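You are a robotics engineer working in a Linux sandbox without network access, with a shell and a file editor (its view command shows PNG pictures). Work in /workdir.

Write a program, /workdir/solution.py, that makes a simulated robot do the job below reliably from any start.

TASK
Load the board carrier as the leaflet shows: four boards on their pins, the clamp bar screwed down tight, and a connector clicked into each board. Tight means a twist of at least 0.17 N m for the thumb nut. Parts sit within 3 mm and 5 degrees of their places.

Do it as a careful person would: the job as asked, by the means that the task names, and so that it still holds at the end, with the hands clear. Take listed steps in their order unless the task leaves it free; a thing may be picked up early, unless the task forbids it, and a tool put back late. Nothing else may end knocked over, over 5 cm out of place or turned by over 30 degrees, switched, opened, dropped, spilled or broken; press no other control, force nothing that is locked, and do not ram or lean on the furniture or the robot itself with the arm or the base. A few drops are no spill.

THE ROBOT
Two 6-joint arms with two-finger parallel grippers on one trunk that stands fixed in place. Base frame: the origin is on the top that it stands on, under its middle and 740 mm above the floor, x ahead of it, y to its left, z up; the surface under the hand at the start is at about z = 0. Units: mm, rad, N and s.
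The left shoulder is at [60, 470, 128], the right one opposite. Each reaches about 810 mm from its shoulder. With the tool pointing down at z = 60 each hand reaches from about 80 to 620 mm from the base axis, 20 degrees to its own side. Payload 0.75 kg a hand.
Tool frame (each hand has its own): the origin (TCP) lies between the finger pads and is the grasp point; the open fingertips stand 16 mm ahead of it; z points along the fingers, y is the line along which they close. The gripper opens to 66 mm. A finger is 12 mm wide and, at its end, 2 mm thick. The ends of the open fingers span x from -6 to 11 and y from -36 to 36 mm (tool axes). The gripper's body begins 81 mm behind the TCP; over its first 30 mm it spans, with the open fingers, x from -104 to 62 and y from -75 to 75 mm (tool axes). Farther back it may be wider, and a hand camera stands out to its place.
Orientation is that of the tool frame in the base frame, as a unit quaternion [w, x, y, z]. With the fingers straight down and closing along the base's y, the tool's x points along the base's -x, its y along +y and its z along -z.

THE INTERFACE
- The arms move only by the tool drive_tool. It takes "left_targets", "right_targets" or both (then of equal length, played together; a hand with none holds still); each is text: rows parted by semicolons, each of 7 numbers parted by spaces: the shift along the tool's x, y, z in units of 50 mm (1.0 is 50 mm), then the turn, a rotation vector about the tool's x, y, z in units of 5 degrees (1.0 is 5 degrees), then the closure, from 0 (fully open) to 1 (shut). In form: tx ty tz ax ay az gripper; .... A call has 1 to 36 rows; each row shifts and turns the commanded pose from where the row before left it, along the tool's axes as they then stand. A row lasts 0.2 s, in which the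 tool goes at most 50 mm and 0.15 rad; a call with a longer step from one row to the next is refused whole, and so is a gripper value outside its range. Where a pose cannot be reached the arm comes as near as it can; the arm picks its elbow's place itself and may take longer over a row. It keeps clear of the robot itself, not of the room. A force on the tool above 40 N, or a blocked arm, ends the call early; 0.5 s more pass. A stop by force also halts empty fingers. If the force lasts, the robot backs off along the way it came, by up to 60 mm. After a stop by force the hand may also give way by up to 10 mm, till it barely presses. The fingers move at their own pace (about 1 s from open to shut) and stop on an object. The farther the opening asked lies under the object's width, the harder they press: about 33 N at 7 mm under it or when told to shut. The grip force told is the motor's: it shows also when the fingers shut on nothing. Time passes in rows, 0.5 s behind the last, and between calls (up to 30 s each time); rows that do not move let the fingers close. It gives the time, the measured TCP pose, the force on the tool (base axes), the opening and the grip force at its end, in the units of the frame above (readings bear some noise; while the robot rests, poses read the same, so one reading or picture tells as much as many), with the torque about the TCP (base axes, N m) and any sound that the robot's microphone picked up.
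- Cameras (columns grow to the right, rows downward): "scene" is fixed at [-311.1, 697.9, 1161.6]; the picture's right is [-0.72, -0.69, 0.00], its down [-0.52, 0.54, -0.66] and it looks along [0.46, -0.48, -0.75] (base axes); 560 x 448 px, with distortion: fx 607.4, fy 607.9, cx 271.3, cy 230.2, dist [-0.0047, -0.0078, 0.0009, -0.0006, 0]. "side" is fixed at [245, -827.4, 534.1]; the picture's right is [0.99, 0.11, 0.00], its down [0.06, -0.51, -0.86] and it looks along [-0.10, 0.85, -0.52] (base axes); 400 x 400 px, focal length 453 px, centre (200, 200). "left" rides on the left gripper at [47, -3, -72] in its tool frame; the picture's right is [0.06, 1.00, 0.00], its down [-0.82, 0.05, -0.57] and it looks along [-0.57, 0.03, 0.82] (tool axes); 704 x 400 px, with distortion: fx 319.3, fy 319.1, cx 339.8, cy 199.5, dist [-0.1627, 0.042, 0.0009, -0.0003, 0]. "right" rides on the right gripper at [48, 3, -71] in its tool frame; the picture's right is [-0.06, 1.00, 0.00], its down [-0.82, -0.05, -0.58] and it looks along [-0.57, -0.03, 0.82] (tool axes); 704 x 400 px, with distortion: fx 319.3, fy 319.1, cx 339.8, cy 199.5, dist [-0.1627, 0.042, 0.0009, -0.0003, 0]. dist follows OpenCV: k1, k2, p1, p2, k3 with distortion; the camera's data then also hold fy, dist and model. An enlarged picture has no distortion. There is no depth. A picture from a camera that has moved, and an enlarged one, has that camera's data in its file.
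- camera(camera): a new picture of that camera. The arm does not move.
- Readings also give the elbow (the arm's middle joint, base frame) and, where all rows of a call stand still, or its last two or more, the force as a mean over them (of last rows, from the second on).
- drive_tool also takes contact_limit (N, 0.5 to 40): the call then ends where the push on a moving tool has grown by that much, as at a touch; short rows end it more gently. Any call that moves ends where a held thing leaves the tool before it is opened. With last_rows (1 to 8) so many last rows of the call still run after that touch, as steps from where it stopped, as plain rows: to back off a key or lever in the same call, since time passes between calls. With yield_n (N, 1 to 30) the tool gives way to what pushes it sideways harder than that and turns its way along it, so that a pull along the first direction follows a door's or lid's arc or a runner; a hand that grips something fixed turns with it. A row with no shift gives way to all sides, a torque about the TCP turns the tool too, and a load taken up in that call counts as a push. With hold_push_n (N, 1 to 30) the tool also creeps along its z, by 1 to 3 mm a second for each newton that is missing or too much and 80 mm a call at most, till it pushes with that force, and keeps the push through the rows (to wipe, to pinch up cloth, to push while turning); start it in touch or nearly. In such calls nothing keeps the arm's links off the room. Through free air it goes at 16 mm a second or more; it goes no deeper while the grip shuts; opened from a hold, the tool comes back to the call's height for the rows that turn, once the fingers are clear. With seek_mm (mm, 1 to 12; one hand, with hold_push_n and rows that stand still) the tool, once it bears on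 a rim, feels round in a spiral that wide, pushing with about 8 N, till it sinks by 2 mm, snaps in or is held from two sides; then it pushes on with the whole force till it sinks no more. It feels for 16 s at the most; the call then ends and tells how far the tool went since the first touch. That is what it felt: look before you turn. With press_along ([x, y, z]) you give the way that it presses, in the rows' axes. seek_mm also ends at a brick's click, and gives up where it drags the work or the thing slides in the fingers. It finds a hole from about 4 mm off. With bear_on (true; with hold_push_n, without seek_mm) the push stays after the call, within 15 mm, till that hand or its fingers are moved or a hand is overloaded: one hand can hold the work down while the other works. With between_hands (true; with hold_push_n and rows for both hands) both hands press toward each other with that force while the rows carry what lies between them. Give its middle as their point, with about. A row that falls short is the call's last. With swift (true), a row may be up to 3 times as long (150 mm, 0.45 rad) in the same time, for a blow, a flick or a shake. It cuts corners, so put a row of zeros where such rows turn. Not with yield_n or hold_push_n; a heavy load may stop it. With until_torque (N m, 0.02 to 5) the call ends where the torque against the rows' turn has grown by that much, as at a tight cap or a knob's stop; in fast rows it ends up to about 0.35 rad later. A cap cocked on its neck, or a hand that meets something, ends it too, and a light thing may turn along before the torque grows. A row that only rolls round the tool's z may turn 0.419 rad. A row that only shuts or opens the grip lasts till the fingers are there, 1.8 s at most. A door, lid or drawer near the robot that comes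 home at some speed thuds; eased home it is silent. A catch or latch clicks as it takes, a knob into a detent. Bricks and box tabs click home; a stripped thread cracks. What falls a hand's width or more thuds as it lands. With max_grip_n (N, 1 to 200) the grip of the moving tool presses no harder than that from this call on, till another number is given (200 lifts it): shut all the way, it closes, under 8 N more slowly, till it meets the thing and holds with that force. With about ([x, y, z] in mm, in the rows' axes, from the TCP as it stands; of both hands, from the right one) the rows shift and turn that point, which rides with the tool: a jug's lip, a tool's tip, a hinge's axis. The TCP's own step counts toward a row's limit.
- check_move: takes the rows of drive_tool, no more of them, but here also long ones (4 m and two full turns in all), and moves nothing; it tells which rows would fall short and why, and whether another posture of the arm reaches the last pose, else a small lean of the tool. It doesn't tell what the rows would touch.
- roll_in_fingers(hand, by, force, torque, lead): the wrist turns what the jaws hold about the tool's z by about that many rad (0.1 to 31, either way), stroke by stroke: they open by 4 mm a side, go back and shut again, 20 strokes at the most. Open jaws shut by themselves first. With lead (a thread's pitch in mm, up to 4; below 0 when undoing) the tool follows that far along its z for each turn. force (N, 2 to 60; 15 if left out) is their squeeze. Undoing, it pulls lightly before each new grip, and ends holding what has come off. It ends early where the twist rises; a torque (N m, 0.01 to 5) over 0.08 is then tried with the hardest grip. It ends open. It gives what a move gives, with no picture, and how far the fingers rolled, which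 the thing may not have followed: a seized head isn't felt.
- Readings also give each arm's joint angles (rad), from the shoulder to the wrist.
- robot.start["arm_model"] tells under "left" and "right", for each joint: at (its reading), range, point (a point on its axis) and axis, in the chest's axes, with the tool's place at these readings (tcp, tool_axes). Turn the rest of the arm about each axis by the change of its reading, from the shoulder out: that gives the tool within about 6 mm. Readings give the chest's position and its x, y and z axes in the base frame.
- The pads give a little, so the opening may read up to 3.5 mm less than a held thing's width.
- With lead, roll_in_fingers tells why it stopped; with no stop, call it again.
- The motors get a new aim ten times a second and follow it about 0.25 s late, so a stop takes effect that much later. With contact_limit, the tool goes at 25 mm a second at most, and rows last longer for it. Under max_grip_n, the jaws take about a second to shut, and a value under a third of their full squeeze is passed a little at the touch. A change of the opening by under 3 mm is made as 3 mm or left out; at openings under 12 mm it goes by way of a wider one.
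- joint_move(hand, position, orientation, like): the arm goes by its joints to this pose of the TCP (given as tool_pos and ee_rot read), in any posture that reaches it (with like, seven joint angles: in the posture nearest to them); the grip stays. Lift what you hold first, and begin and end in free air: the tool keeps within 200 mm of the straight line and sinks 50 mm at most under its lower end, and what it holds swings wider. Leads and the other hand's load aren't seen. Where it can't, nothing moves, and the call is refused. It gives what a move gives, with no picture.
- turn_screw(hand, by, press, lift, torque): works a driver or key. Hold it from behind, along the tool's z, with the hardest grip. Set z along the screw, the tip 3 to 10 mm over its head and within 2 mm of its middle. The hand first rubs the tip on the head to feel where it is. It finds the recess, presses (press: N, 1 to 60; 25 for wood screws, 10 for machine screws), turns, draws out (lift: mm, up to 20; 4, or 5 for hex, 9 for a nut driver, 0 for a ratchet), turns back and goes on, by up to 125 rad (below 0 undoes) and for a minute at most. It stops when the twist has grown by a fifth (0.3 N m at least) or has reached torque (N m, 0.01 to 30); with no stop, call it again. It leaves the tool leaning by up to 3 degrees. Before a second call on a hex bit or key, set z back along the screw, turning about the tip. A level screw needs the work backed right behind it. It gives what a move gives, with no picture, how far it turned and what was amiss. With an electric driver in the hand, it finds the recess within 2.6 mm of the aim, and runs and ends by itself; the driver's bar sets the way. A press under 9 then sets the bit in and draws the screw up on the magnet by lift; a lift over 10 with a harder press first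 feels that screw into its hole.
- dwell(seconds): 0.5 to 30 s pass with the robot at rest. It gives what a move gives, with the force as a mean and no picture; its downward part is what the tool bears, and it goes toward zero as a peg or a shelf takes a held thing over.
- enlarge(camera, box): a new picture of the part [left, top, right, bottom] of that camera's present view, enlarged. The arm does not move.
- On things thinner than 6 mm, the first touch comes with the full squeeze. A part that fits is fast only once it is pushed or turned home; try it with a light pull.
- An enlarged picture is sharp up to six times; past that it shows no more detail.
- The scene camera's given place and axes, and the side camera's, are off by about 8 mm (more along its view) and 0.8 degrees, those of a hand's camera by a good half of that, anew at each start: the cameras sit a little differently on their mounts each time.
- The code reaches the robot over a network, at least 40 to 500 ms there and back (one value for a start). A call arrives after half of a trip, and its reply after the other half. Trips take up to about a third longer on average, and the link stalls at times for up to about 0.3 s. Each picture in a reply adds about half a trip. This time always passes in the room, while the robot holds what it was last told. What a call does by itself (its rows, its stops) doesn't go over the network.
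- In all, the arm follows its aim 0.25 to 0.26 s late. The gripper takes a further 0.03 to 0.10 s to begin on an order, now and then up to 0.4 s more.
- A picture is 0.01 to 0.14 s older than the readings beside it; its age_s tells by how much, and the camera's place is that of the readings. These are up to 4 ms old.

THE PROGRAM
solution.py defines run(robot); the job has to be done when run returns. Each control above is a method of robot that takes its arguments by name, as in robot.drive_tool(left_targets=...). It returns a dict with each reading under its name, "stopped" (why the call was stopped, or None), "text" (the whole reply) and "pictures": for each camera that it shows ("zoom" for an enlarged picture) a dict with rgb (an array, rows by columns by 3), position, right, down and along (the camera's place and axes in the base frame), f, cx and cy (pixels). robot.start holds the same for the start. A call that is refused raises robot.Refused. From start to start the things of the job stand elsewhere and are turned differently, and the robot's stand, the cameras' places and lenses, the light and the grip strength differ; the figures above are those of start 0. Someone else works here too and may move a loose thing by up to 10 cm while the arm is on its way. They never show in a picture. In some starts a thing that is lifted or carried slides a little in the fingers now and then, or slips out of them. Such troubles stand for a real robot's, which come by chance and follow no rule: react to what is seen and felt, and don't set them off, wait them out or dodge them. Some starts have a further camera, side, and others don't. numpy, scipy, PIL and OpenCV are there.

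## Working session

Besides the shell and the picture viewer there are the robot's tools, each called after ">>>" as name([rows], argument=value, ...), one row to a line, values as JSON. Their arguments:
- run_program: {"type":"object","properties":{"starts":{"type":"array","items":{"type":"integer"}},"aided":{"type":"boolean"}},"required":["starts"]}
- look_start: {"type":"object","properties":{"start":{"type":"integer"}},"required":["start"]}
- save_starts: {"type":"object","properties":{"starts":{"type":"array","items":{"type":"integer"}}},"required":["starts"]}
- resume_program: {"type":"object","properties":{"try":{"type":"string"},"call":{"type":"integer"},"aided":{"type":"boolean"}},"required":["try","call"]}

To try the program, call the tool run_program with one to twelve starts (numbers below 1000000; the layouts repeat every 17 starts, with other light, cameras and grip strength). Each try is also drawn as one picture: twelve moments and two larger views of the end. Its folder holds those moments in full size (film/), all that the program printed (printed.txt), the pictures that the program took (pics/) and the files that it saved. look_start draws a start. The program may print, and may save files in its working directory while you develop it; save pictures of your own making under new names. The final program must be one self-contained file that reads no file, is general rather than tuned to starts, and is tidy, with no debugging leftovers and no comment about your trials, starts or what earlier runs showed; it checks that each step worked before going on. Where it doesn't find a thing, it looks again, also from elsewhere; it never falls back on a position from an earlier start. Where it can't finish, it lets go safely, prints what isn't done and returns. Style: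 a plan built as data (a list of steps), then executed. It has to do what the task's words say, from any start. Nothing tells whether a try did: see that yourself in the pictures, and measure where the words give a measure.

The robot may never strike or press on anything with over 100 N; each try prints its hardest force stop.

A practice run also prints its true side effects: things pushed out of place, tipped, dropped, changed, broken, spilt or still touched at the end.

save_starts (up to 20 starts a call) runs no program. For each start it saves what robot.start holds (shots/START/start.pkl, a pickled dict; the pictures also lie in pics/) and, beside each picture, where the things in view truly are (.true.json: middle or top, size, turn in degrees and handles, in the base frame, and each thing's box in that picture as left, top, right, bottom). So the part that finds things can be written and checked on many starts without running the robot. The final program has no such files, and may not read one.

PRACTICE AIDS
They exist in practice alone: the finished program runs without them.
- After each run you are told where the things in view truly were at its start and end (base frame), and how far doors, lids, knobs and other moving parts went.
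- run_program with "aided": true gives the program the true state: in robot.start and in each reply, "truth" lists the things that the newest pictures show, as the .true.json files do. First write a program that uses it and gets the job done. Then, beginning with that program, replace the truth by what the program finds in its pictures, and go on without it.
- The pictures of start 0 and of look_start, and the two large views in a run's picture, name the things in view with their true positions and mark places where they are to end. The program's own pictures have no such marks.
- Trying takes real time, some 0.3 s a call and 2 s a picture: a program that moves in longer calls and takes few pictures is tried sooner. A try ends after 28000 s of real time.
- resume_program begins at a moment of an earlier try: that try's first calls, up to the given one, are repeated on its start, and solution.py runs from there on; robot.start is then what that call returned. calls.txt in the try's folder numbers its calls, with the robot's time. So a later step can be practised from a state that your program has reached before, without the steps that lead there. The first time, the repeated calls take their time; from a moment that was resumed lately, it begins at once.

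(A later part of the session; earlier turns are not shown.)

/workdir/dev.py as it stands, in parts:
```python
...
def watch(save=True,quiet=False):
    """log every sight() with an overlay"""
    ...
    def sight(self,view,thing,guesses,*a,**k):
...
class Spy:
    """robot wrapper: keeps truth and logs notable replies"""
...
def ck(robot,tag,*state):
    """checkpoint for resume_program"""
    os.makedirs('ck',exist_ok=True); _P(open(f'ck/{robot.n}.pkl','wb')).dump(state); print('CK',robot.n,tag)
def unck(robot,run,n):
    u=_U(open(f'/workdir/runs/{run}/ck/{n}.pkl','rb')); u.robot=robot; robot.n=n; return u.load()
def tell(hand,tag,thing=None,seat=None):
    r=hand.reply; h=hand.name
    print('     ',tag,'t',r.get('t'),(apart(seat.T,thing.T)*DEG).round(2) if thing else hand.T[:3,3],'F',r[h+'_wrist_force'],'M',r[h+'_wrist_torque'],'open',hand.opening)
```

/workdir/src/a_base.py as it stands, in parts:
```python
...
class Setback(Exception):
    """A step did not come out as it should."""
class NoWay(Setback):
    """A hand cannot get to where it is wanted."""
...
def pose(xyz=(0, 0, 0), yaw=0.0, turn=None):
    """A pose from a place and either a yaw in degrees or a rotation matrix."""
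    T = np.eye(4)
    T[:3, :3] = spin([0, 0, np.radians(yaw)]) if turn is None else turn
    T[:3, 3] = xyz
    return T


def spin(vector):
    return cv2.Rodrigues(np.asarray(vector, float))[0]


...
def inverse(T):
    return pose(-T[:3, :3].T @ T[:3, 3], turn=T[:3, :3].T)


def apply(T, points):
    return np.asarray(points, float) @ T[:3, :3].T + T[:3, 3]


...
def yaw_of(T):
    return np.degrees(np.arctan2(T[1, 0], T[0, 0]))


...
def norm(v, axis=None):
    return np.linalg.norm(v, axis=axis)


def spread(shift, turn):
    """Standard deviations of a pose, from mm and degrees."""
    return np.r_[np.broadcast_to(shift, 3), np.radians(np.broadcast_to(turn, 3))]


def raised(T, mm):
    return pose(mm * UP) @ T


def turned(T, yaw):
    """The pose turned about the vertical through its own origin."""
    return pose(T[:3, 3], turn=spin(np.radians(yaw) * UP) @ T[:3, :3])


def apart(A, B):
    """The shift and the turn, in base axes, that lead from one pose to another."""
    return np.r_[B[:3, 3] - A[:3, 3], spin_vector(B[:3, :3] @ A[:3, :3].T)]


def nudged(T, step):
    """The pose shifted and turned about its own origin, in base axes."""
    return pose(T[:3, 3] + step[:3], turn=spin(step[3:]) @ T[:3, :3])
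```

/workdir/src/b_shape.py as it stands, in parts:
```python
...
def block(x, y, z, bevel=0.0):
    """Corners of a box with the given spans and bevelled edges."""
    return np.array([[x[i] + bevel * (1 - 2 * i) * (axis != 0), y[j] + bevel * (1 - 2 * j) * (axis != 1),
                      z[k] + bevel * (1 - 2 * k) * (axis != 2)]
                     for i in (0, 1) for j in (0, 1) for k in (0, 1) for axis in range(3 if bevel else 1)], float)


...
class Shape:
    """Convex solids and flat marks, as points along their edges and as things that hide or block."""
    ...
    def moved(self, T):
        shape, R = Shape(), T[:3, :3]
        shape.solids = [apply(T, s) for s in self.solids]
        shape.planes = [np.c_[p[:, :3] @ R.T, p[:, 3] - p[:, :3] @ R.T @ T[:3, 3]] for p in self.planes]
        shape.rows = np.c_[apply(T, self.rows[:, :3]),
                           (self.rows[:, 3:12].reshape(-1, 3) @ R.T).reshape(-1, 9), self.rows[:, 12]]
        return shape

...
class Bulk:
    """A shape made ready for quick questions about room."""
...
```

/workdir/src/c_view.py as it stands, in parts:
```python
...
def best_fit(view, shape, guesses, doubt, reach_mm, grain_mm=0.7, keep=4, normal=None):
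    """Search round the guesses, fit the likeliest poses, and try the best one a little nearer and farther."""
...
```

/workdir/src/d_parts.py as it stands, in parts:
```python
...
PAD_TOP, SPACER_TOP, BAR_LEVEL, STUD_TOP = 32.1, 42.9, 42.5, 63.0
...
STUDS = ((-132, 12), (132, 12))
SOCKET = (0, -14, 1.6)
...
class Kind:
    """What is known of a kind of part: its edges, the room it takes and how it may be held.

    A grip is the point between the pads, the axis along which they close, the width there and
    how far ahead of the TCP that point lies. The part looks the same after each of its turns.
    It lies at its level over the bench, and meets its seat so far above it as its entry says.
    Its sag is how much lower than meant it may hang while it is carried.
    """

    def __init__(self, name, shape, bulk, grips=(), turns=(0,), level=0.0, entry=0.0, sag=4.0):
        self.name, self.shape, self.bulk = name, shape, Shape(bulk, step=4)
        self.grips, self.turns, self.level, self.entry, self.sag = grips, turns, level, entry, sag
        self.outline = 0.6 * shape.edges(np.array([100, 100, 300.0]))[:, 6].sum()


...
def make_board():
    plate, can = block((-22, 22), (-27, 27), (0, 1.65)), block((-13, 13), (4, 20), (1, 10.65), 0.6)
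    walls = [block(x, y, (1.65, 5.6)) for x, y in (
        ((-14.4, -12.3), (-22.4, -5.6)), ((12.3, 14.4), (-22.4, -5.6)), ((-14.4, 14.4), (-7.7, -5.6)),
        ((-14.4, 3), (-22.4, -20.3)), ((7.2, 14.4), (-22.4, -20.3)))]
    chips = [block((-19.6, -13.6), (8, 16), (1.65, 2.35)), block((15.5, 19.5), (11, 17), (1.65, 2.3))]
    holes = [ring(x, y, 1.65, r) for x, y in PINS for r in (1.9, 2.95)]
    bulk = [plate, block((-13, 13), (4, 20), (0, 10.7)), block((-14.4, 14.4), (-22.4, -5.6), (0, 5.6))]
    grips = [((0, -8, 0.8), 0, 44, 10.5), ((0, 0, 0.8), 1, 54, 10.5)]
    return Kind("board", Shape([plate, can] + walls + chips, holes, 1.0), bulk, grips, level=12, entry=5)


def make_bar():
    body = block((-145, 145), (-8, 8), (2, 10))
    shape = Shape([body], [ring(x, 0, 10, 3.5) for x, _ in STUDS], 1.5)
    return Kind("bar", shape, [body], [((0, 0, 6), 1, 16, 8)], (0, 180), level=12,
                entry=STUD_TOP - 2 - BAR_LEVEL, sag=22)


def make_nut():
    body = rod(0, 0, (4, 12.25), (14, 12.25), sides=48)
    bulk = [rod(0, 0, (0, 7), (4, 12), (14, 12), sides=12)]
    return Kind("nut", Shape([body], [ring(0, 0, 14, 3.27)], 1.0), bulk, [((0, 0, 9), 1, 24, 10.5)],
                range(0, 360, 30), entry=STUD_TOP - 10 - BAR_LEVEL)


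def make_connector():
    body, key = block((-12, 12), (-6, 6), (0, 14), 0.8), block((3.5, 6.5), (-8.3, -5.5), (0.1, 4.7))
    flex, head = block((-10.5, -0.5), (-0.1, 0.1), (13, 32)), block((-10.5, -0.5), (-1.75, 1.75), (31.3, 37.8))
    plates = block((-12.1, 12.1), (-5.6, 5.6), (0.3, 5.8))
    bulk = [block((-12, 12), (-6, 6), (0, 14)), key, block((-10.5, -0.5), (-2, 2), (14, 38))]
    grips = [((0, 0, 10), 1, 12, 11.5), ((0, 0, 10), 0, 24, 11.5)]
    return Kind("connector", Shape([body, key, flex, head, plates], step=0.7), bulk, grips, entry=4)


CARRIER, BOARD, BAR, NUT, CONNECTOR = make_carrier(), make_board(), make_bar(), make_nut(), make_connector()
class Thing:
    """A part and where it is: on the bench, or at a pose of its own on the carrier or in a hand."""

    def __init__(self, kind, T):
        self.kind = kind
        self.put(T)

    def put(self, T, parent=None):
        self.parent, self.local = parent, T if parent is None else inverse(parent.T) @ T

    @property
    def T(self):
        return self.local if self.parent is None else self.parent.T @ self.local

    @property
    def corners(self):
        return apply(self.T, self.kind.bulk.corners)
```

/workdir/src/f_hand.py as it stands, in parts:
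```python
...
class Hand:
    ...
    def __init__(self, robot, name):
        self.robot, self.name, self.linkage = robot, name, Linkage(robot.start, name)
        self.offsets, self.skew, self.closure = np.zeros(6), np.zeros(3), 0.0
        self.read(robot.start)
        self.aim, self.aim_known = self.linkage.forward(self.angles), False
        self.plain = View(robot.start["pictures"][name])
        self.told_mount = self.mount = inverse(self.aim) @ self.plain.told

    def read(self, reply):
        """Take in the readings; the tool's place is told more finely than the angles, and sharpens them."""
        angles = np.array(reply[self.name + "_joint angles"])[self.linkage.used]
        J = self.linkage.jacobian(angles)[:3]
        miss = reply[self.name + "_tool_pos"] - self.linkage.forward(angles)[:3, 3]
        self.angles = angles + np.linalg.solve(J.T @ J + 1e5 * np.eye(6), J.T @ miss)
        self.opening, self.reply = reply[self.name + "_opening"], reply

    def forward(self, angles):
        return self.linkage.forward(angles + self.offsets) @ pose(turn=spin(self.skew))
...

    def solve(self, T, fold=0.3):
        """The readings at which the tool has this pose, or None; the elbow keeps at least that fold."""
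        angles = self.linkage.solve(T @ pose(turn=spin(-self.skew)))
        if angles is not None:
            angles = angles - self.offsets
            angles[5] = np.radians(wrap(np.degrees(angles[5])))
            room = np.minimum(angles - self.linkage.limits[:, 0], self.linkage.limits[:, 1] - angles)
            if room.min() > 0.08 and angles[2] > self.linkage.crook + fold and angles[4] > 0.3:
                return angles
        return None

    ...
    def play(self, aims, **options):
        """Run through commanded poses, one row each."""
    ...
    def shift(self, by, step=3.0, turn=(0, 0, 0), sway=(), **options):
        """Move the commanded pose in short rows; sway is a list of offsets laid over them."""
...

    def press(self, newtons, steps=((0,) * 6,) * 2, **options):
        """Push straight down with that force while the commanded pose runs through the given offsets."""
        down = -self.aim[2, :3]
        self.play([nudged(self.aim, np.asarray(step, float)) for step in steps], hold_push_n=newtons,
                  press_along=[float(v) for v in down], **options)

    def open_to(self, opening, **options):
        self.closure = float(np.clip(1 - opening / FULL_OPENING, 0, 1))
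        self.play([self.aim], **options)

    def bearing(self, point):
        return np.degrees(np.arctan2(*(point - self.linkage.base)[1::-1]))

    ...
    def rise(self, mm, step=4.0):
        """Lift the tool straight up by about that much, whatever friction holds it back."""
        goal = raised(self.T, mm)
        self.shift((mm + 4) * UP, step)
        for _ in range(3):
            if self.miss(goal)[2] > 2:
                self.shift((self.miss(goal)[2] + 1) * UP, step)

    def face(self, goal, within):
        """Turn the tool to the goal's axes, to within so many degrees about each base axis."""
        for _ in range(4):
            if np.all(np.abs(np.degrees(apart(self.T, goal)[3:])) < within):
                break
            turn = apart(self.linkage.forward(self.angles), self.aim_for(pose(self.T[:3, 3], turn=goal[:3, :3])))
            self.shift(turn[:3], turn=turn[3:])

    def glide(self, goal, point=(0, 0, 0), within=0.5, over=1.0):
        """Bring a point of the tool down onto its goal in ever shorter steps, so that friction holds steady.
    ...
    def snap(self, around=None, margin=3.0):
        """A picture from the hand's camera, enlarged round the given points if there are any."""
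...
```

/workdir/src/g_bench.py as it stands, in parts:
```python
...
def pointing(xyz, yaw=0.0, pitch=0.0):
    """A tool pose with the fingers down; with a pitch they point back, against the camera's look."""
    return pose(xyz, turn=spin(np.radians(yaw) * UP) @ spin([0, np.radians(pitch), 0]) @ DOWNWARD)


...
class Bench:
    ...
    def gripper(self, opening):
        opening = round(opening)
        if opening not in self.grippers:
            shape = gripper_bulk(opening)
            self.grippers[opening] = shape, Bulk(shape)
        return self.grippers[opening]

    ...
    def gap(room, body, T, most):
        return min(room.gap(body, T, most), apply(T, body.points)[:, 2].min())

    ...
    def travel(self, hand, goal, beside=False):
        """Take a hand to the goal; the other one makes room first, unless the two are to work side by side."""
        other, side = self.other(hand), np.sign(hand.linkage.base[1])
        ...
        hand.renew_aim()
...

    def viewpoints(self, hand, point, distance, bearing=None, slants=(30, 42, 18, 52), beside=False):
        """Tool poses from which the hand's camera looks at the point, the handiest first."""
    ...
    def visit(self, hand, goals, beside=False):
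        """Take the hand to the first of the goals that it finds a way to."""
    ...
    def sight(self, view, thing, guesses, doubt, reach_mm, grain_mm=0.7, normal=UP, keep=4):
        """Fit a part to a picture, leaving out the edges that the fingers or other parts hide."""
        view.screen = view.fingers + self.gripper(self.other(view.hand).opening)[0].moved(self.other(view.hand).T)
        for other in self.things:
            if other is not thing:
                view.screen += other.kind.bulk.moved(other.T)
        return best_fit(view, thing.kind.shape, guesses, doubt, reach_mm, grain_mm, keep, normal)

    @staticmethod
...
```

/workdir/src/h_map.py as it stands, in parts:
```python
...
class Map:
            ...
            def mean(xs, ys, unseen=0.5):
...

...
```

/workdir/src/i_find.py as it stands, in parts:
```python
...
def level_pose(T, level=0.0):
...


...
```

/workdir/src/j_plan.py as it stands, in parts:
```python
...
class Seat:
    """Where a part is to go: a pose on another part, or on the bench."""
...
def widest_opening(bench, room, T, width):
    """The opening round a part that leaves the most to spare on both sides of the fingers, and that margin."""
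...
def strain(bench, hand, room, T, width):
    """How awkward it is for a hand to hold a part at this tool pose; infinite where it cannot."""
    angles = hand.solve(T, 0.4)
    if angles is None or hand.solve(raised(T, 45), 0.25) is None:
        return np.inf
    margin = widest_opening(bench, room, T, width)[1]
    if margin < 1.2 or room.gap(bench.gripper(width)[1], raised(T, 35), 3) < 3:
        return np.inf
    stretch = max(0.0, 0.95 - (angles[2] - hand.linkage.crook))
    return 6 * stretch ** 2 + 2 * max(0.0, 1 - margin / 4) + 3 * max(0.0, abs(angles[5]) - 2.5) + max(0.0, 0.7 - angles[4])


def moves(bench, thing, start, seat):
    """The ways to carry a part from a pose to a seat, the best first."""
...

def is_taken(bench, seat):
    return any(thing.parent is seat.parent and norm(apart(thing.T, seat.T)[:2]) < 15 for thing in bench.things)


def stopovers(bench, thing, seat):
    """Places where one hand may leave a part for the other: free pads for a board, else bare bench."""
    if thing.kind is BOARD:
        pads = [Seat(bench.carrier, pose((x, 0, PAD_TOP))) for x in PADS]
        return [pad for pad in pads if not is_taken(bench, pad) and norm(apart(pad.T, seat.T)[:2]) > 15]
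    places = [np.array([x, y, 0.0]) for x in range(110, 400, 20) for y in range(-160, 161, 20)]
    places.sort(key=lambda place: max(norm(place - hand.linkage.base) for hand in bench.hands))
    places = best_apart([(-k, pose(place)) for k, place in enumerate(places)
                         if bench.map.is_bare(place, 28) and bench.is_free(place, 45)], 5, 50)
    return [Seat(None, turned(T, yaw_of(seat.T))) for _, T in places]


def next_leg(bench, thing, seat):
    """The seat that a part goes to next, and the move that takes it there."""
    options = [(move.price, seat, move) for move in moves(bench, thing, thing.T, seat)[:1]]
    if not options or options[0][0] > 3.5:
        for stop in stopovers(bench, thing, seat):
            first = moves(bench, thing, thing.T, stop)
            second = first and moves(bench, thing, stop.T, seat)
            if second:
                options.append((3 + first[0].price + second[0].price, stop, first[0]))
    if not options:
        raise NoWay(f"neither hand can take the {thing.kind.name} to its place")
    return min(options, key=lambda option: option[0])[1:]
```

View /workdir/v/a.png

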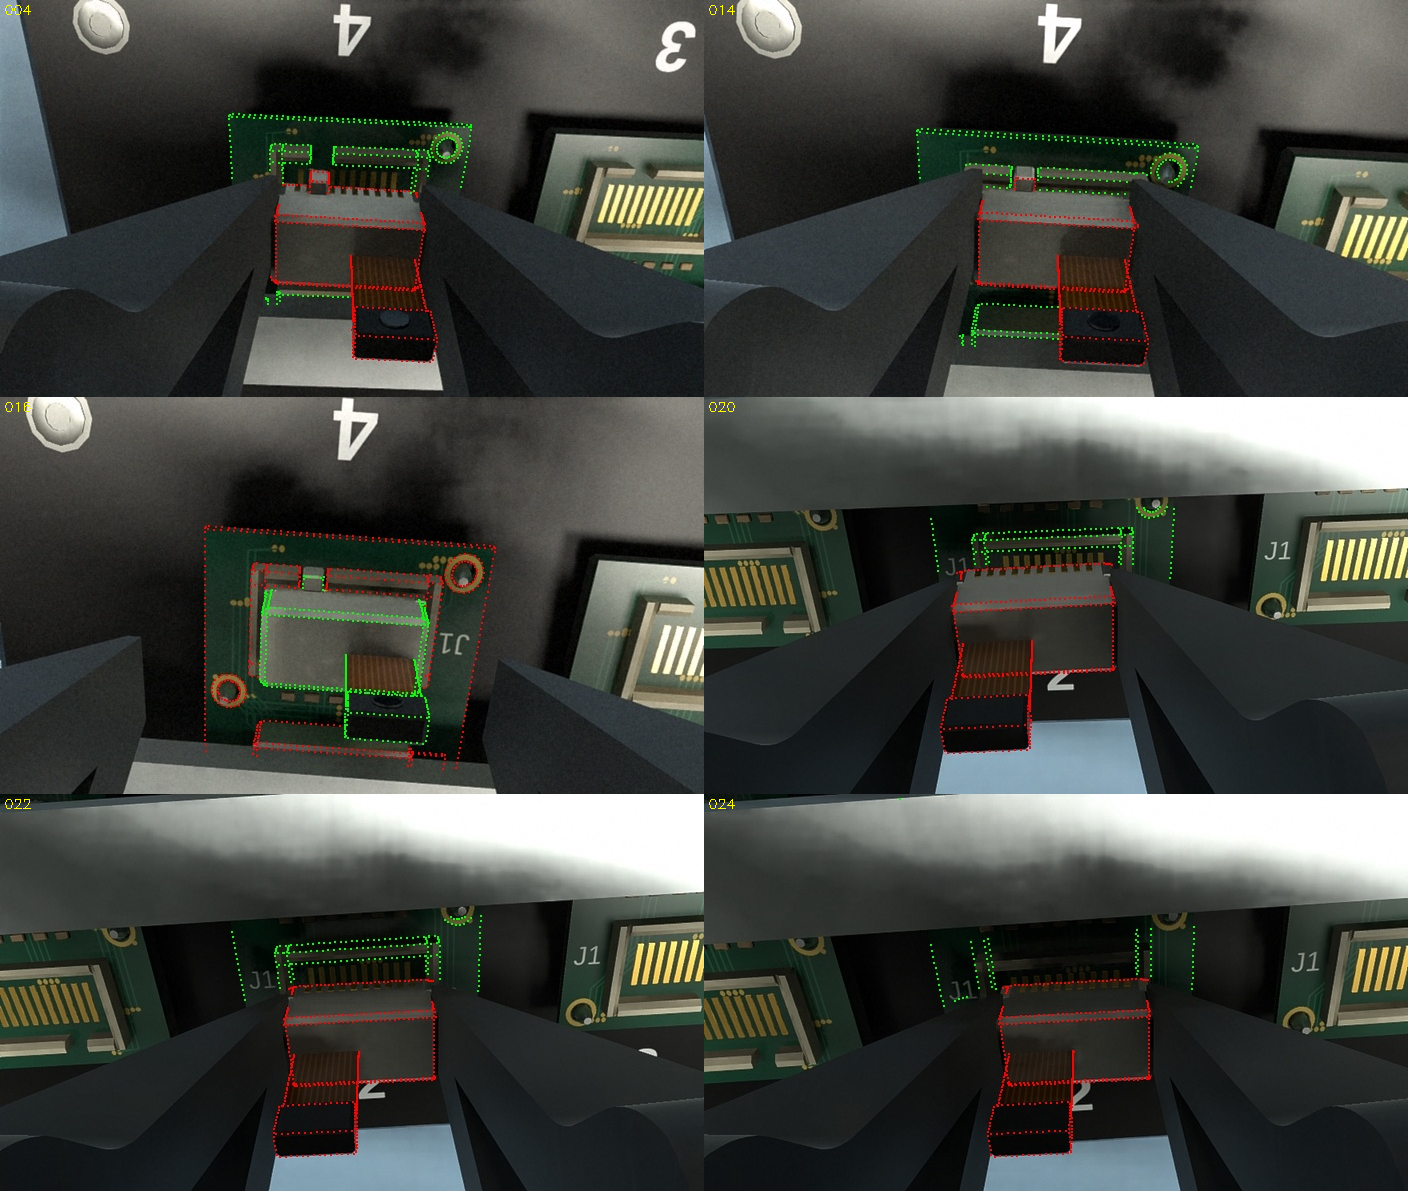

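```bash
cd /workdir
python - <<'E'
def sub(p,*pairs):
    s=open(p).read()
    for a,b in pairs:
        assert s.count(a)==1,(p,a,s.count(a))
        s=s.replace(a,b)
    open(p,'w').write(s)
sub('src/g_bench.py',
('''        """Fit a part to a picture, leaving out the edges that the fingers or other parts hide."""
        view.screen = view.fingers + self.gripper(self.other(view.hand).opening)[0].moved(self.other(view.hand).T)
        for other in self.things:
            if other is not thing:
                view.screen += other.kind.bulk.moved(other.T)
        return best_fit(view, thing.kind.shape, guesses, doubt, reach_mm, grain_mm, keep, normal)
''','''        """Fit a part, with any boards on it, to a picture; edges that the fingers or other parts hide are left out."""
        shape, other_hand = thing.kind.shape, self.other(view.hand)
        view.screen = view.fingers + self.gripper(other_hand.opening)[0].moved(other_hand.T)
        for other in self.things:
            if other.parent is thing and other.kind is BOARD:
                shape += BOARD.shape.moved(other.local)
            elif other is not thing:
                view.screen += other.kind.bulk.moved(other.T)
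        return best_fit(view, shape, guesses, doubt, reach_mm, grain_mm, keep, normal)
'''))
sub('src/f_hand.py',
('''np.zeros(6), np.zeros(3), 0.0
''','''np.zeros(6), np.zeros(3), 0.0
        self.clicks = 0
'''),
('''reply[self.name + "_opening"], reply
''','''reply[self.name + "_opening"], reply
        self.clicks += any(sound in str(reply.get("heard")) for sound in ("snap", "click"))
'''),
('''    def solve(self, T, fold=0.3):''','''    @property
    def torque(self):
        """The torque that holds the tool back from turning clockwise, friction and all."""
        return self.reply[self.name + "_wrist_torque"][2]

    def solve(self, T, fold=0.3):'''),
('''    def press(self, newtons, steps=((0,) * 6,) * 2, **options):
        """Push straight down with that force while the commanded pose runs through the given offsets."""
        down = -self.aim[2, :3]
        self.play([nudged(self.aim, np.asarray(step, float)) for step in steps], hold_push_n=newtons,
                  press_along=[float(v) for v in down], **options)
''','''    def roll(self, angle, by=np.zeros(3), **options):
        """Roll the tool clockwise about its own axis, with a small shift; gives how far it got."""
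        count, before = max(1, int(np.ceil(abs(angle) / 0.41))), self.angles[5]
        self.play([pose(by * k / count) @ self.aim @ pose(yaw=np.degrees(angle) * k / count)
                   for k in range(1, count + 1)], **options)
        return before - self.angles[5]

    def press(self, newtons):
        """Push straight down with that force."""
        self.play([self.aim] * 3, hold_push_n=newtons, press_along=[float(v) for v in -self.aim[2, :3]])

    def ease(self):
        """Take the push off, so that the hand does not drop when it opens."""
        for _ in range(10):
            if self.push < 3:
                break
            self.shift(np.clip(0.45 * self.push, 1.5, 9) * UP)
'''))
sub('src/d_parts.py',
('''    grips = [((0, -8, 0.8), 0, 44, 10.5), ((0, 0, 0.8), 1, 54, 10.5)]
    return Kind("board", Shape([plate, can] + walls + chips, holes, 1.0), bulk, grips, level=12, entry=5)''',
'''    grips = [((0, -8, 0.8), 0, 44, 10.5), ((0, 0, 0.8), 1, 54, 10.5), ((0, 12, 8), 0, 26, 11.5)]
    return Kind("board", Shape([plate, can] + walls + chips, holes, 1.0), bulk, grips, level=12, entry=5, lodged=2)'''),
('''[((0, 0, 6), 1, 16, 8)], (0, 180), level=12,
                entry=STUD_TOP - 2 - BAR_LEVEL, sag=22)''','''[((0, 0, 6), 1, 16, 8), ((0, 0, 6), 1, 16, 11.5)], (0, 180), level=12,
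                entry=STUD_TOP - 2 - BAR_LEVEL, lodged=3, sag=22)'''),
('''entry=STUD_TOP - 10 - BAR_LEVEL)''','''entry=STUD_TOP - 10 - BAR_LEVEL, lodged=8)'''),
('''bulk, grips, entry=4)''','''bulk, grips, entry=4, lodged=2.6)'''),
('''    It lies at its level over the bench, and meets its seat so far above it as its entry says.
    Its sag is how much lower than meant it may hang while it is carried.
''','''    It lies at its level over the bench. Let down onto its seat, it meets it at the height of its entry,
    and under the height called lodged it has found its way in. While it is carried it may hang low by its sag.
'''),
('''level=0.0, entry=0.0, sag=4.0):''','''level=0.0, entry=0.0, lodged=0.0, sag=4.0):'''),
('''        self.grips, self.turns, self.level, self.entry, self.sag = grips, turns, level, entry, sag
''','''        self.grips, self.turns, self.level = grips, turns, level
        self.entry, self.lodged, self.sag = entry, lodged, sag
'''),
('''        self.kind = kind
        self.put(T)
''','''        self.kind, self.fitted, self.askew = kind, False, False
        self.put(T)
'''))
sub('src/j_plan.py',
('''def is_taken(bench, seat):
    return any(thing.parent is seat.parent and norm(apart(thing.T, seat.T)[:2]) < 15 for thing in bench.things)
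''','''def occupant(bench, kind, seat):
    """The part of that kind that sits in a seat, or None."""
    return next((thing for thing in bench.things if thing.kind is kind and thing.parent is seat.parent
                 and norm(apart(thing.T, seat.T)[:2]) < 15), None)
'''),
('''if not is_taken(bench, pad) and norm''','''if not occupant(bench, BOARD, pad) and norm'''),
('''def next_leg(bench, thing, seat):
    """The seat that a part goes to next, and the move that takes it there."""
    options = [(move.price, seat, move) for move in moves(bench, thing, thing.T, seat)[:1]]
    if not options or options[0][0] > 3.5:
        for stop in stopovers(bench, thing, seat):
            first = moves(bench, thing, thing.T, stop)
            second = first and moves(bench, thing, stop.T, seat)
            if second:
                options.append((3 + first[0].price + second[0].price, stop, first[0]))
    if not options:
        raise NoWay(f"neither hand can take the {thing.kind.name} to its place")
    return min(options, key=lambda option: option[0])[1:]
''','''def next_leg(bench, kind, seat):
    """The part to take for a seat, the seat that it goes to next, and the move that takes it there."""
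    spares = sorted((thing for thing in bench.things if thing.kind is kind and not thing.fitted),
                    key=lambda thing: norm(apart(thing.T, seat.T)[:2]))
    if not spares:
        raise Setback(f"no {kind.name} was found")
    options = [(move.price + 0.4 * rank, thing, seat, move) for rank, thing in enumerate(spares)
               for move in moves(bench, thing, thing.T, seat)[:1]]
    for thing in spares:
        if any(option[0] < 4.5 for option in options):
            break
        for stop in stopovers(bench, thing, seat):
            first = moves(bench, thing, thing.T, stop)
            second = first and moves(bench, thing, stop.T, seat)
            if second:
                options.append((3 + first[0].price + second[0].price, thing, stop, first[0]))
    if not options:
        raise NoWay(f"neither hand can take a {kind.name} to its place")
    return min(options, key=lambda option: option[0])[1:]
'''),
('''    if angles is None or hand.solve(raised(T, 45), 0.25) is None:
''','''    if angles is None or hand.solve(raised(T, 45), 0.25) is None or apply(T, (0, 0, 16))[2] < 1.5:
'''))
E
cat > src/k_skills.py <<'E'


# ---------------------------------------------------------------- looking at parts

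def seen(fit, thing, least=0.35):
    if fit.found < least or fit.length < 0.3 * min(thing.kind.outline, 500):
        raise Setback(f"the {thing.kind.name} is not seen where it should be")
    return fit.T


def see_resting(bench, view, thing, reach, least=0.35):
    """Bring the pose of a part that is not in a hand up to date from a picture."""
    yaws = (0,) if reach < 4 or thing.kind in (NUT, BAR, CARRIER) else (0, -4, 4)
    T = thing.T if thing.askew else level_pose(thing.T, 0 if thing.kind is CARRIER else thing.T[2, 3])
    guesses = [raised(turned(T, yaw), mm) for yaw in yaws for mm in (0, -2, 2)]
    lean = 4 if thing.askew else 0.4
    fit = bench.sight(view, thing, guesses, spread((reach, reach, 2.5), (lean, lean, 3)), reach, 0.6 if reach >= 4 else 0.3)
    thing.put(seen(fit, thing, least), thing.parent)


def see_held(bench, view, thing, loosely):
    """Find how a part sits in the fingers; it may have slid, or swung about the line between the pads."""
    T = view.tool @ thing.local
    swings = ((0, -2, 2, -4, 4) if thing.kind is BAR else (0, -5, 5, -10, 10)) if loosely else (0,)
    pivot = view.tool @ pose((0, 0, 10))
    guesses = [pivot @ pose(turn=spin([0, np.radians(swing), 0])) @ inverse(pivot) @ T for swing in swings]
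    doubt = spread((2, 0.7, 2), (1.5, 4, 2)) * (1 if loosely else 0.5)
    across = thing.local[:3, :3].T ** 2
    doubt = np.sqrt(np.r_[across @ doubt[:3] ** 2, across @ doubt[3:] ** 2])
    fit = bench.sight(view, thing, guesses, doubt, 5 if loosely else 2, 0.4 if loosely else 0.3, None)
    thing.local = inverse(view.tool) @ seen(fit, thing)


def see_seat(bench, view, seat, reach):
    """Measure the carrier and then, for a socket, its board within the play of the pins."""
    if seat.parent:
        see_resting(bench, view, bench.carrier, reach)
        if seat.parent.kind is BOARD:
            board = seat.parent
            fit = bench.sight(view, board, [board.T], spread((0.3, 0.3, 0.1), (0.1, 0.1, 0.5)), 0.5, 0.3, keep=1)
            if fit.found > 0.5 and norm(apart(board.T, fit.T)[:3]) < 0.8:
                board.put(fit.T, bench.carrier)


def seat_surroundings(thing, seat):
    if thing.kind is BAR and seat.parent:
        return np.vstack([thing.corners, seat.parent.corners])
    wide = {BOARD: 50, CONNECTOR: 36}.get(thing.kind, 40)
    return np.vstack([thing.corners, apply(seat.T, block((-wide, wide), (-wide, wide), (-3, 0)))])


def check_grip(hand, thing, width):
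    if not width - 4.5 < hand.opening < width + 2:
        raise Setback(f"the {thing.kind.name} is not in the {hand.name} hand")


def look_at_seat(bench, thing, seat, move, loosely, reach=3):
    """Measure a held part and its seat in one picture."""
    check_grip(move.hand, thing, move.hold.width)
    view = move.hand.snap(seat_surroundings(thing, seat), 4)
    see_held(bench, view, thing, loosely)
    see_seat(bench, view, seat, reach)


def post_lookout(bench, hand):
    """Bring the free hand to where its camera looks across its own end of the carrier; gives that end."""
    T = bench.carrier.T
    end = min((apply(T, (x, y, STUD_TOP)) for x, y in STUDS), key=lambda end: norm(end - hand.linkage.base))
    bench.visit(hand, bench.viewpoints(hand, end, 230, hand.across(pose(end, yaw_of(T))), (42, 30, 52), True), True)
    return end


def look_across_bar(bench, bar, lookout, end):
    """The hand's own camera looks along the bar and judges that way badly; the other one sets it right."""
    carrier = bench.carrier
    view = lookout.snap(end + block((-70, 70), (-70, 70), (-60, 10)))
    own, held = carrier.T, bar.parent
    bar.put(bar.T, carrier)
    try:
        see_resting(bench, view, carrier, 8)
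        fit = bench.sight(view, bar, [bar.T], spread((5, 1, 1), (1, 0.7, 0.3)), 7, 0.4)
        bar.put(seen(fit, bar), carrier)
    finally:
        carrier.put(own)
        bar.put(bar.T, held)


# ---------------------------------------------------------------- picking up and putting down

def pick(bench, thing, move):
    hand, hold = move.hand, move.hold

    def goal():
        return thing.T @ pose(yaw=move.pick_turn) @ hold.local

    opening, margin = widest_opening(bench, bench.room([thing]), goal(), hold.width)
    hand.open_to(max(opening, 40))
    bench.travel(hand, raised(goal(), 45))
    view = hand.snap(thing.corners, 14)
    if thing.parent:
        see_resting(bench, view, bench.carrier, 12)
    see_resting(bench, view, thing, 3 if thing.parent else 12, 0.42)
    hand.open_to(opening)
    hand.face(goal(), 1)
    hand.glide(raised(goal(), 20), within=2, over=3)
    see_resting(bench, hand.snap(thing.corners, 4), thing, 3)
    if not hand.glide(goal(), within=np.clip(0.4 * margin, 0.7, 1.2)):
        raise Setback(f"the {hand.name} hand did not get round the {thing.kind.name}")
    hand.open_to(0)
    check_grip(hand, thing, hold.width)
    origin = thing.T @ pose(yaw=move.pick_turn)
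    move.origin, thing.move, thing.askew = Seat(None, origin), move, False
    thing.put(origin, hand)
    hand.rise(35)
    check_grip(hand, thing, hold.width)


def height_over(thing, seat):
    return thing.T[2, 3] - seat.T[2, 3]


def hover(thing, seat, height):
    """The tool pose that holds a part so far above where it meets its seat."""
    return raised(seat.T, thing.kind.entry * bool(seat.parent) + height) @ inverse(thing.local)


def lower(hand, thing, seat):
    """Let a part down in short steps, keeping it over its seat, till it bears on something."""
    free, pushed = max(hand.push, 1.5), 0.0
    while pushed < 16 and (pushed < 2 or hand.push < free + 4) and height_over(thing, seat) > -4:
        height = height_over(thing, seat)
        step = 2.5 if height > thing.kind.entry - 2 or thing.kind is NUT else np.clip(0.7 * height + 1, 2, 7)
        hand.shift(np.r_[apart(thing.T, seat.T)[:2] * (0.7 if pushed < 1 else 0), -step], 1.3)
        sunk = height - height_over(thing, seat)
        pushed = pushed + step - sunk if sunk < 0.4 * step else 0.0
        tell(hand, f'lower {step:.1f}', thing, seat)  # DEV


def lodge(bench, thing, seat, move):
    """Carry a held part to its seat and let it down; after a miss, lift it, look again and try afresh."""
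    hand, kind, lookout = move.hand, thing.kind, bench.other(move.hand)
    bench.travel(hand, hover(thing, seat, 21 + kind.sag))
    look_at_seat(bench, thing, seat, move, True, 12)
    end = post_lookout(bench, lookout) if kind is BAR and seat.parent else None
    square = (0.7, 0.7, 0.2) if kind is BAR else (1.2, 1.2, 0.8)
    for _ in range(8):
        hand.face(hover(thing, seat, 0), square)
        hand.glide(hover(thing, seat, 8), thing.local[:3, 3], 1.2, 3)
        look_at_seat(bench, thing, seat, move, False)
        if end is not None:
            look_across_bar(bench, thing, lookout, end)
        hand.face(hover(thing, seat, 0), square)
        hand.glide(hover(thing, seat, 1.5), thing.local[:3, 3], 0.5 if seat.parent else 2, 2)
        tell(hand, 'lined', thing, seat)  # DEV
        lower(hand, thing, seat)
        if seat.parent is None:
            return
        look_at_seat(bench, thing, seat, move, True)
        tell(hand, 'looked', thing, seat)  # DEV
        if height_over(thing, seat) < kind.lodged:
            return
        hand.rise(kind.entry + 12 + kind.sag / 2 - height_over(thing, seat))
        look_at_seat(bench, thing, seat, move, True)
    raise Setback(f"the {kind.name} does not go into its place")


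def click_in(hand):
    """Push a connector on till it is heard to go home."""
    for newtons in (20, 25, 30):
        if not hand.clicks:
            hand.press(newtons)
            tell(hand, f'press {newtons}')  # DEV
    if not hand.clicks:
        raise Setback("the connector did not click")


def start_thread(hand):
    """Give a nut a first turn on its stud, as far as the wrist has room."""
    hand.ease()
    hand.roll(np.clip(hand.angles[5] + 2.6, 0, 1.6))


def let_go(bench, thing, seat, move):
    hand = move.hand
    hand.ease()
    hand.open_to(widest_opening(bench, bench.room([thing]), hand.T, move.hold.width)[0])
    thing.put(raised(seat.T, height_over(thing, seat)) if thing.kind is NUT and seat.parent else seat.T, seat.parent)
    hand.rise(38)


def check_seated(bench, thing, seat, hand):
    """Look at a part that was let go; if it is not in its seat it counts as a loose one again."""
    view = hand.snap(seat_surroundings(thing, seat), 4)
    try:
        see_seat(bench, view, seat, 4)
        see_resting(bench, view, thing, 4 if seat.parent else 8)
        miss = apart(seat.T, thing.T)
        tell(hand, 'seated', thing, seat)  # DEV
        if seat.parent and (norm(miss[:2]) > (4 if thing.kind is BAR else 1.5) or miss[2] > thing.kind.lodged):
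            raise Setback(f"the {thing.kind.name} does not sit in its place")
    except Setback:
        thing.put(thing.T)
        raise
    if seat.parent:
        thing.put(raised(seat.T, miss[2]) if thing.kind is NUT else seat.T, seat.parent)


def install(bench, kind, seat):
    """Bring a part of that kind into its seat, by way of the other hand if need be."""
    for _ in range(4):
        if occupant(bench, kind, seat):
            occupant(bench, kind, seat).fitted = True
            return
        thing, stop, move = next_leg(bench, kind, seat)
        print('==', kind.name, move.hand.name, move.hold.width, move.hold.lean, round(move.price, 1), stop is seat, bench.robot.n)  # DEV
        pick(bench, thing, move)
        move.hand.clicks, target = 0, Seat(stop.parent, stop.local @ pose(yaw=move.seat_turn))
        lodge(bench, thing, target, move)
        if stop is seat and kind is CONNECTOR:
            click_in(move.hand)
        if stop is seat and kind is NUT:
            start_thread(move.hand)
        let_go(bench, thing, target, move)
        check_seated(bench, thing, target, move.hand)
    raise Setback(f"the {kind.name} did not get to its place")
E
cat > src/l_nuts.py <<'E'


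# ---------------------------------------------------------------- screwing a nut down

TIGHT, PITCH, NUT_HOME = 0.17, 1.0, SPACER_TOP + 8
NUT_WIDTH, NUT_GRIP_HEIGHT = 24, 20


def stroke_room(bench, hand, place):
    """The widest sweep of an upright tool over a place: the yaw at which it starts, and its length in rad."""
    angles = hand.solve(pointing(place, hand.bearing(place)), 0.4)
    if angles is None:
        return 0.0, 0.0
    middle, room = hand.bearing(place) - np.degrees(angles[5]), Bulk(bench.robot_bulk + bench.leaflets)
    yaws = middle + np.degrees(np.linspace(2.6, -2.6, 27))
    free = [room.gap(bench.gripper(36)[1], pointing(place, yaw), 12) >= 12 for yaw in yaws]
    runs = [[yaw for yaw, _ in run] for ok, run in itertools.groupby(zip(yaws, free), lambda pair: pair[1]) if ok]
    best = max(runs, key=len, default=[0.0])
    return best[0], np.radians(best[0] - best[-1])


def see_nut(bench, hand, nut, seat):
    """Measure the carrier and how high a nut stands on its stud."""
    view = hand.snap(seat_surroundings(nut, seat), 4)
    see_resting(bench, view, bench.carrier, 12)
    guesses = [raised(seat.T, mm) for mm in (-1.5, 1, 3.5, 6)]
    fit = bench.sight(view, nut, guesses, spread((0.5, 0.5, 3), 0.5), 1.5, 0.3)
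    nut.put(raised(seat.T, apart(seat.T, seen(fit, nut))[2]), bench.carrier)


def take_nut(hand, nut, off_centre):
    """Centre the open fingers on a nut and shut them; the middle of the pads lies a little along the tool's x."""
    point = np.array([off_centre, 0, NUT_GRIP_HEIGHT - 9])
    for _ in range(5):
        miss = apply(nut.T, 9 * UP) - apply(hand.T, point)
        if norm(miss[:2]) < 1.1 and abs(miss[2]) < 1.3:
            break
        hand.shift(miss * 0.9)
    hand.open_to(0)
    check_grip(hand, nut, NUT_WIDTH)


def release_nut(hand, nut, start):
    """Open, and roll the wrist back to the angle at which a stroke starts."""
    hand.ease()
    hand.open_to(36)
    miss = apply(nut.T, NUT_GRIP_HEIGHT * UP) - hand.T[:3, 3]
    hand.roll(hand.angles[5] - start, 0.7 * miss)


def nip_up(hand, friction):
    """Turn a held nut on in short rolls, till the twist is well over what is asked or the pads slide on it."""
    twists = [0.0] * 3
    while len(twists) < 15 and min(twists[-2:]) < TIGHT + 0.1 and min(twists[-4:]) < TIGHT - 0.03:
        hand.roll(0.08)
        twists.append(hand.torque - friction)
        tell(hand, f'nip {twists[-1]:.2f} lag {hand.angles[5] - hand.linkage.solve(hand.aim)[5]:.3f}')  # DEV
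    return max(np.mean(twists[-2:]), np.mean(twists[-3:]))


def screw_down(bench, seat):
    """Run a nut down its stud stroke by stroke, and nip it up tight."""
    nut = occupant(bench, NUT, seat)
    place = apply(nut.T, NUT_GRIP_HEIGHT * UP)
    options = [(hand, *stroke_room(bench, hand, place)) for hand in bench.hands]
    hand, yaw, sweep = max(options, key=lambda option: option[2] - norm(place - option[0].linkage.base) / 50 * bool(option[2])
                           - 100 * (option[2] < 1.2))
    if sweep < 1.2:
        raise NoWay("neither hand has room to turn the nut")
    hand.open_to(44)
    bench.travel(hand, pointing(place + 35 * UP, yaw))
    see_nut(bench, hand, nut, seat)
    hand.open_to(36)
    goal = pointing(apply(nut.T, NUT_GRIP_HEIGHT * UP), yaw)
    hand.face(goal, (0.7, 0.7, 3))
    hand.glide(goal, within=1, over=1.5)
    start, frictions, twist_reached, seated = hand.angles[5], [0.03], 0.0, nut.T[2, 3] < NUT_HOME + 0.7
    for _ in range(int(10 * 2 * np.pi / sweep) + 4):
        take_nut(hand, nut, 2.0 if seated else 0.5)
        if seated:
            twist_reached = nip_up(hand, np.median(frictions))
            seated = twist_reached > 0.1
        else:
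            sunk = hand.roll(sweep, -sweep / 2 / np.pi * PITCH * UP, until_torque=0.12) / 2 / np.pi * PITCH
            nut.put(raised(nut.T, -min(sunk, max(0.0, nut.T[2, 3] - NUT_HOME))), bench.carrier)
            seated = bool(hand.reply["stopped"]) or hand.torque > 0.14
            frictions += [] if seated else [hand.torque]
            tell(hand, f'stroke {sunk:.2f} {nut.T[2, 3]:.1f}')  # DEV
        if twist_reached >= TIGHT:
            break
        release_nut(hand, nut, start)
    hand.roll(-0.04)
    hand.ease()
    hand.open_to(40)
    hand.rise(35)
    see_nut(bench, hand, nut, seat)
    tell(hand, f'nut at {nut.T[2, 3]:.1f} twist {twist_reached:.2f}')  # DEV
    if twist_reached < TIGHT or height_over(nut, seat) > 1:
        raise Setback("the nut is not screwed down tight")
E
cat > solution.py <<'E'
import sys; sys.path.insert(0,'/workdir')
from dev import *
import dev
def run(robot):
    sys.stdout=open('log.txt','w',buffering=1); t=time.time(); robot=Spy(robot)
    b,=unck(robot,'018_start22',462); watch()
    for h in b.hands: h.clicks=0
    for th in b.things: th.fitted=th.parent is not None; th.askew=False
    boards=[x for x in b.things if x.kind is BOARD]
    studs=[Seat(b.carrier,pose((x,y,BAR_LEVEL+10)),True) for x,y in STUDS]
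    def nuts(): print('   TRUTH',[(t['name'][:5],t['yaw'],t['foot_top_z']) for t in robot.truth if 'nut' in t['name'] and t['centre'][2]>30 or 'clamp' in t['name']])
    for s in studs:
        install(b,NUT,s); nuts(); ck(robot,'nut',b); screw_down(b,s); nuts(); ck(robot,'tight',b)
    screw_down(b,studs[0]); nuts(); ck(robot,'tight',b)
    for board in boards:
        install(b,CONNECTOR,Seat(board,pose(SOCKET))); ck(robot,'conn',b)
    print(time.time()-t)
E
python -c "import dev"
```

```text
(no output)
```

>>> resume_program(try="018_start22", call=462, aided=true)

```text
start 22: the program crashed; ended at 1211 s after 191 calls; force stops 0; side effects: carrier nut1 is still touched; picture: runs/023_start22/film.png
truly, at the start (base frame, mm): board carrier middle [180.0, 32.0, 31.0], turned 107.0 degrees; sensor board middle [328.0, 344.0, 17.0], turned -94.0 degrees; sensor board middle [321.0, 270.0, 17.0], turned -99.0 degrees; sensor board middle [412.0, 336.0, 17.0], turned -97.0 degrees; sensor board middle [405.0, 262.0, 17.0], turned -93.0 degrees; clamp bar middle [435.0, 60.0, 17.0], turned -89.0 degrees; sensor connector middle [215.0, -240.0, 19.0], turned -57.0 degrees; sensor connector middle [368.0, -171.0, 19.0], turned 73.0 degrees; sensor connector middle [331.0, 90.0, 19.0], turned -177.0 degrees; sensor connector middle [323.0, -196.0, 19.0], turned 116.0 degrees; thumb nut middle [303.0, -297.0, 7.0], turned -32.0 degrees; thumb nut middle [473.0, -343.0, 7.0], turned 115.0 degrees; bar rest middle [435.0, 60.0, 6.0], turned -89.0 degrees; board rest middle [367.0, 303.0, 6.0], turned -96.0 degrees; carrier leaflet middle [595.0, 25.0, 133.0], turned -96.0 degrees; red scrap tray middle [315.0, 510.0, 15.0], turned -90.0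 degrees
truly, at the end (base frame, mm): board carrier middle [180.0, 32.0, 31.0], turned 107.0 degrees; sensor board middle [171.0, 60.0, 37.0], turned 107.0 degrees; sensor board middle [206.0, -54.0, 37.0], turned 107.0 degrees; sensor board middle [154.0, 118.0, 37.0], turned 107.0 degrees; sensor board middle [189.0, 3.0, 37.0], turned 107.0 degrees; clamp bar middle [169.0, 28.0, 47.0], turned 107.0 degrees; sensor connector middle [215.0, -240.0, 19.0], turned -57.0 degrees; sensor connector middle [368.0, -171.0, 19.0], turned 73.0 degrees; sensor connector middle [331.0, 90.0, 19.0], turned -177.0 degrees; sensor connector middle [323.0, -196.0, 19.0], turned 116.0 degrees; thumb nut middle [204.0, -99.0, 84.0], turned 84.0 degrees; thumb nut middle [473.0, -343.0, 7.0], turned 115.0 degrees; red scrap tray middle [315.0, 510.0, 15.0], turned -90.0 degrees; board rest middle [367.0, 303.0, 6.0], turned -96.0 degrees; bar rest middle [435.0, 60.0, 6.0], turned -89.0 degrees; scorched sensor plug middle [414.0, 680.0, 19.0], turned -84.0 degrees
Traceback (most recent call last):
  File "solution.py", line 13, in run
    install(b,NUT,s); nuts(); ck(robot,'nut',b); screw_down(b,s); nuts(); ck(robot,'tight',b)
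    ~~~~~~~^^^^^^^^^
  File "/workdir/src/k_skills.py", line 218, in install
    lodge(bench, thing, target, move)
    ~~~~~^^^^^^^^^^^^^^^^^^^^^^^^^^^^
  File "/workdir/src/k_skills.py", line 164, in lodge
    raise Setback(f"the {kind.name} does not go into its place")
dev.Setback: the nut does not go into its place
```

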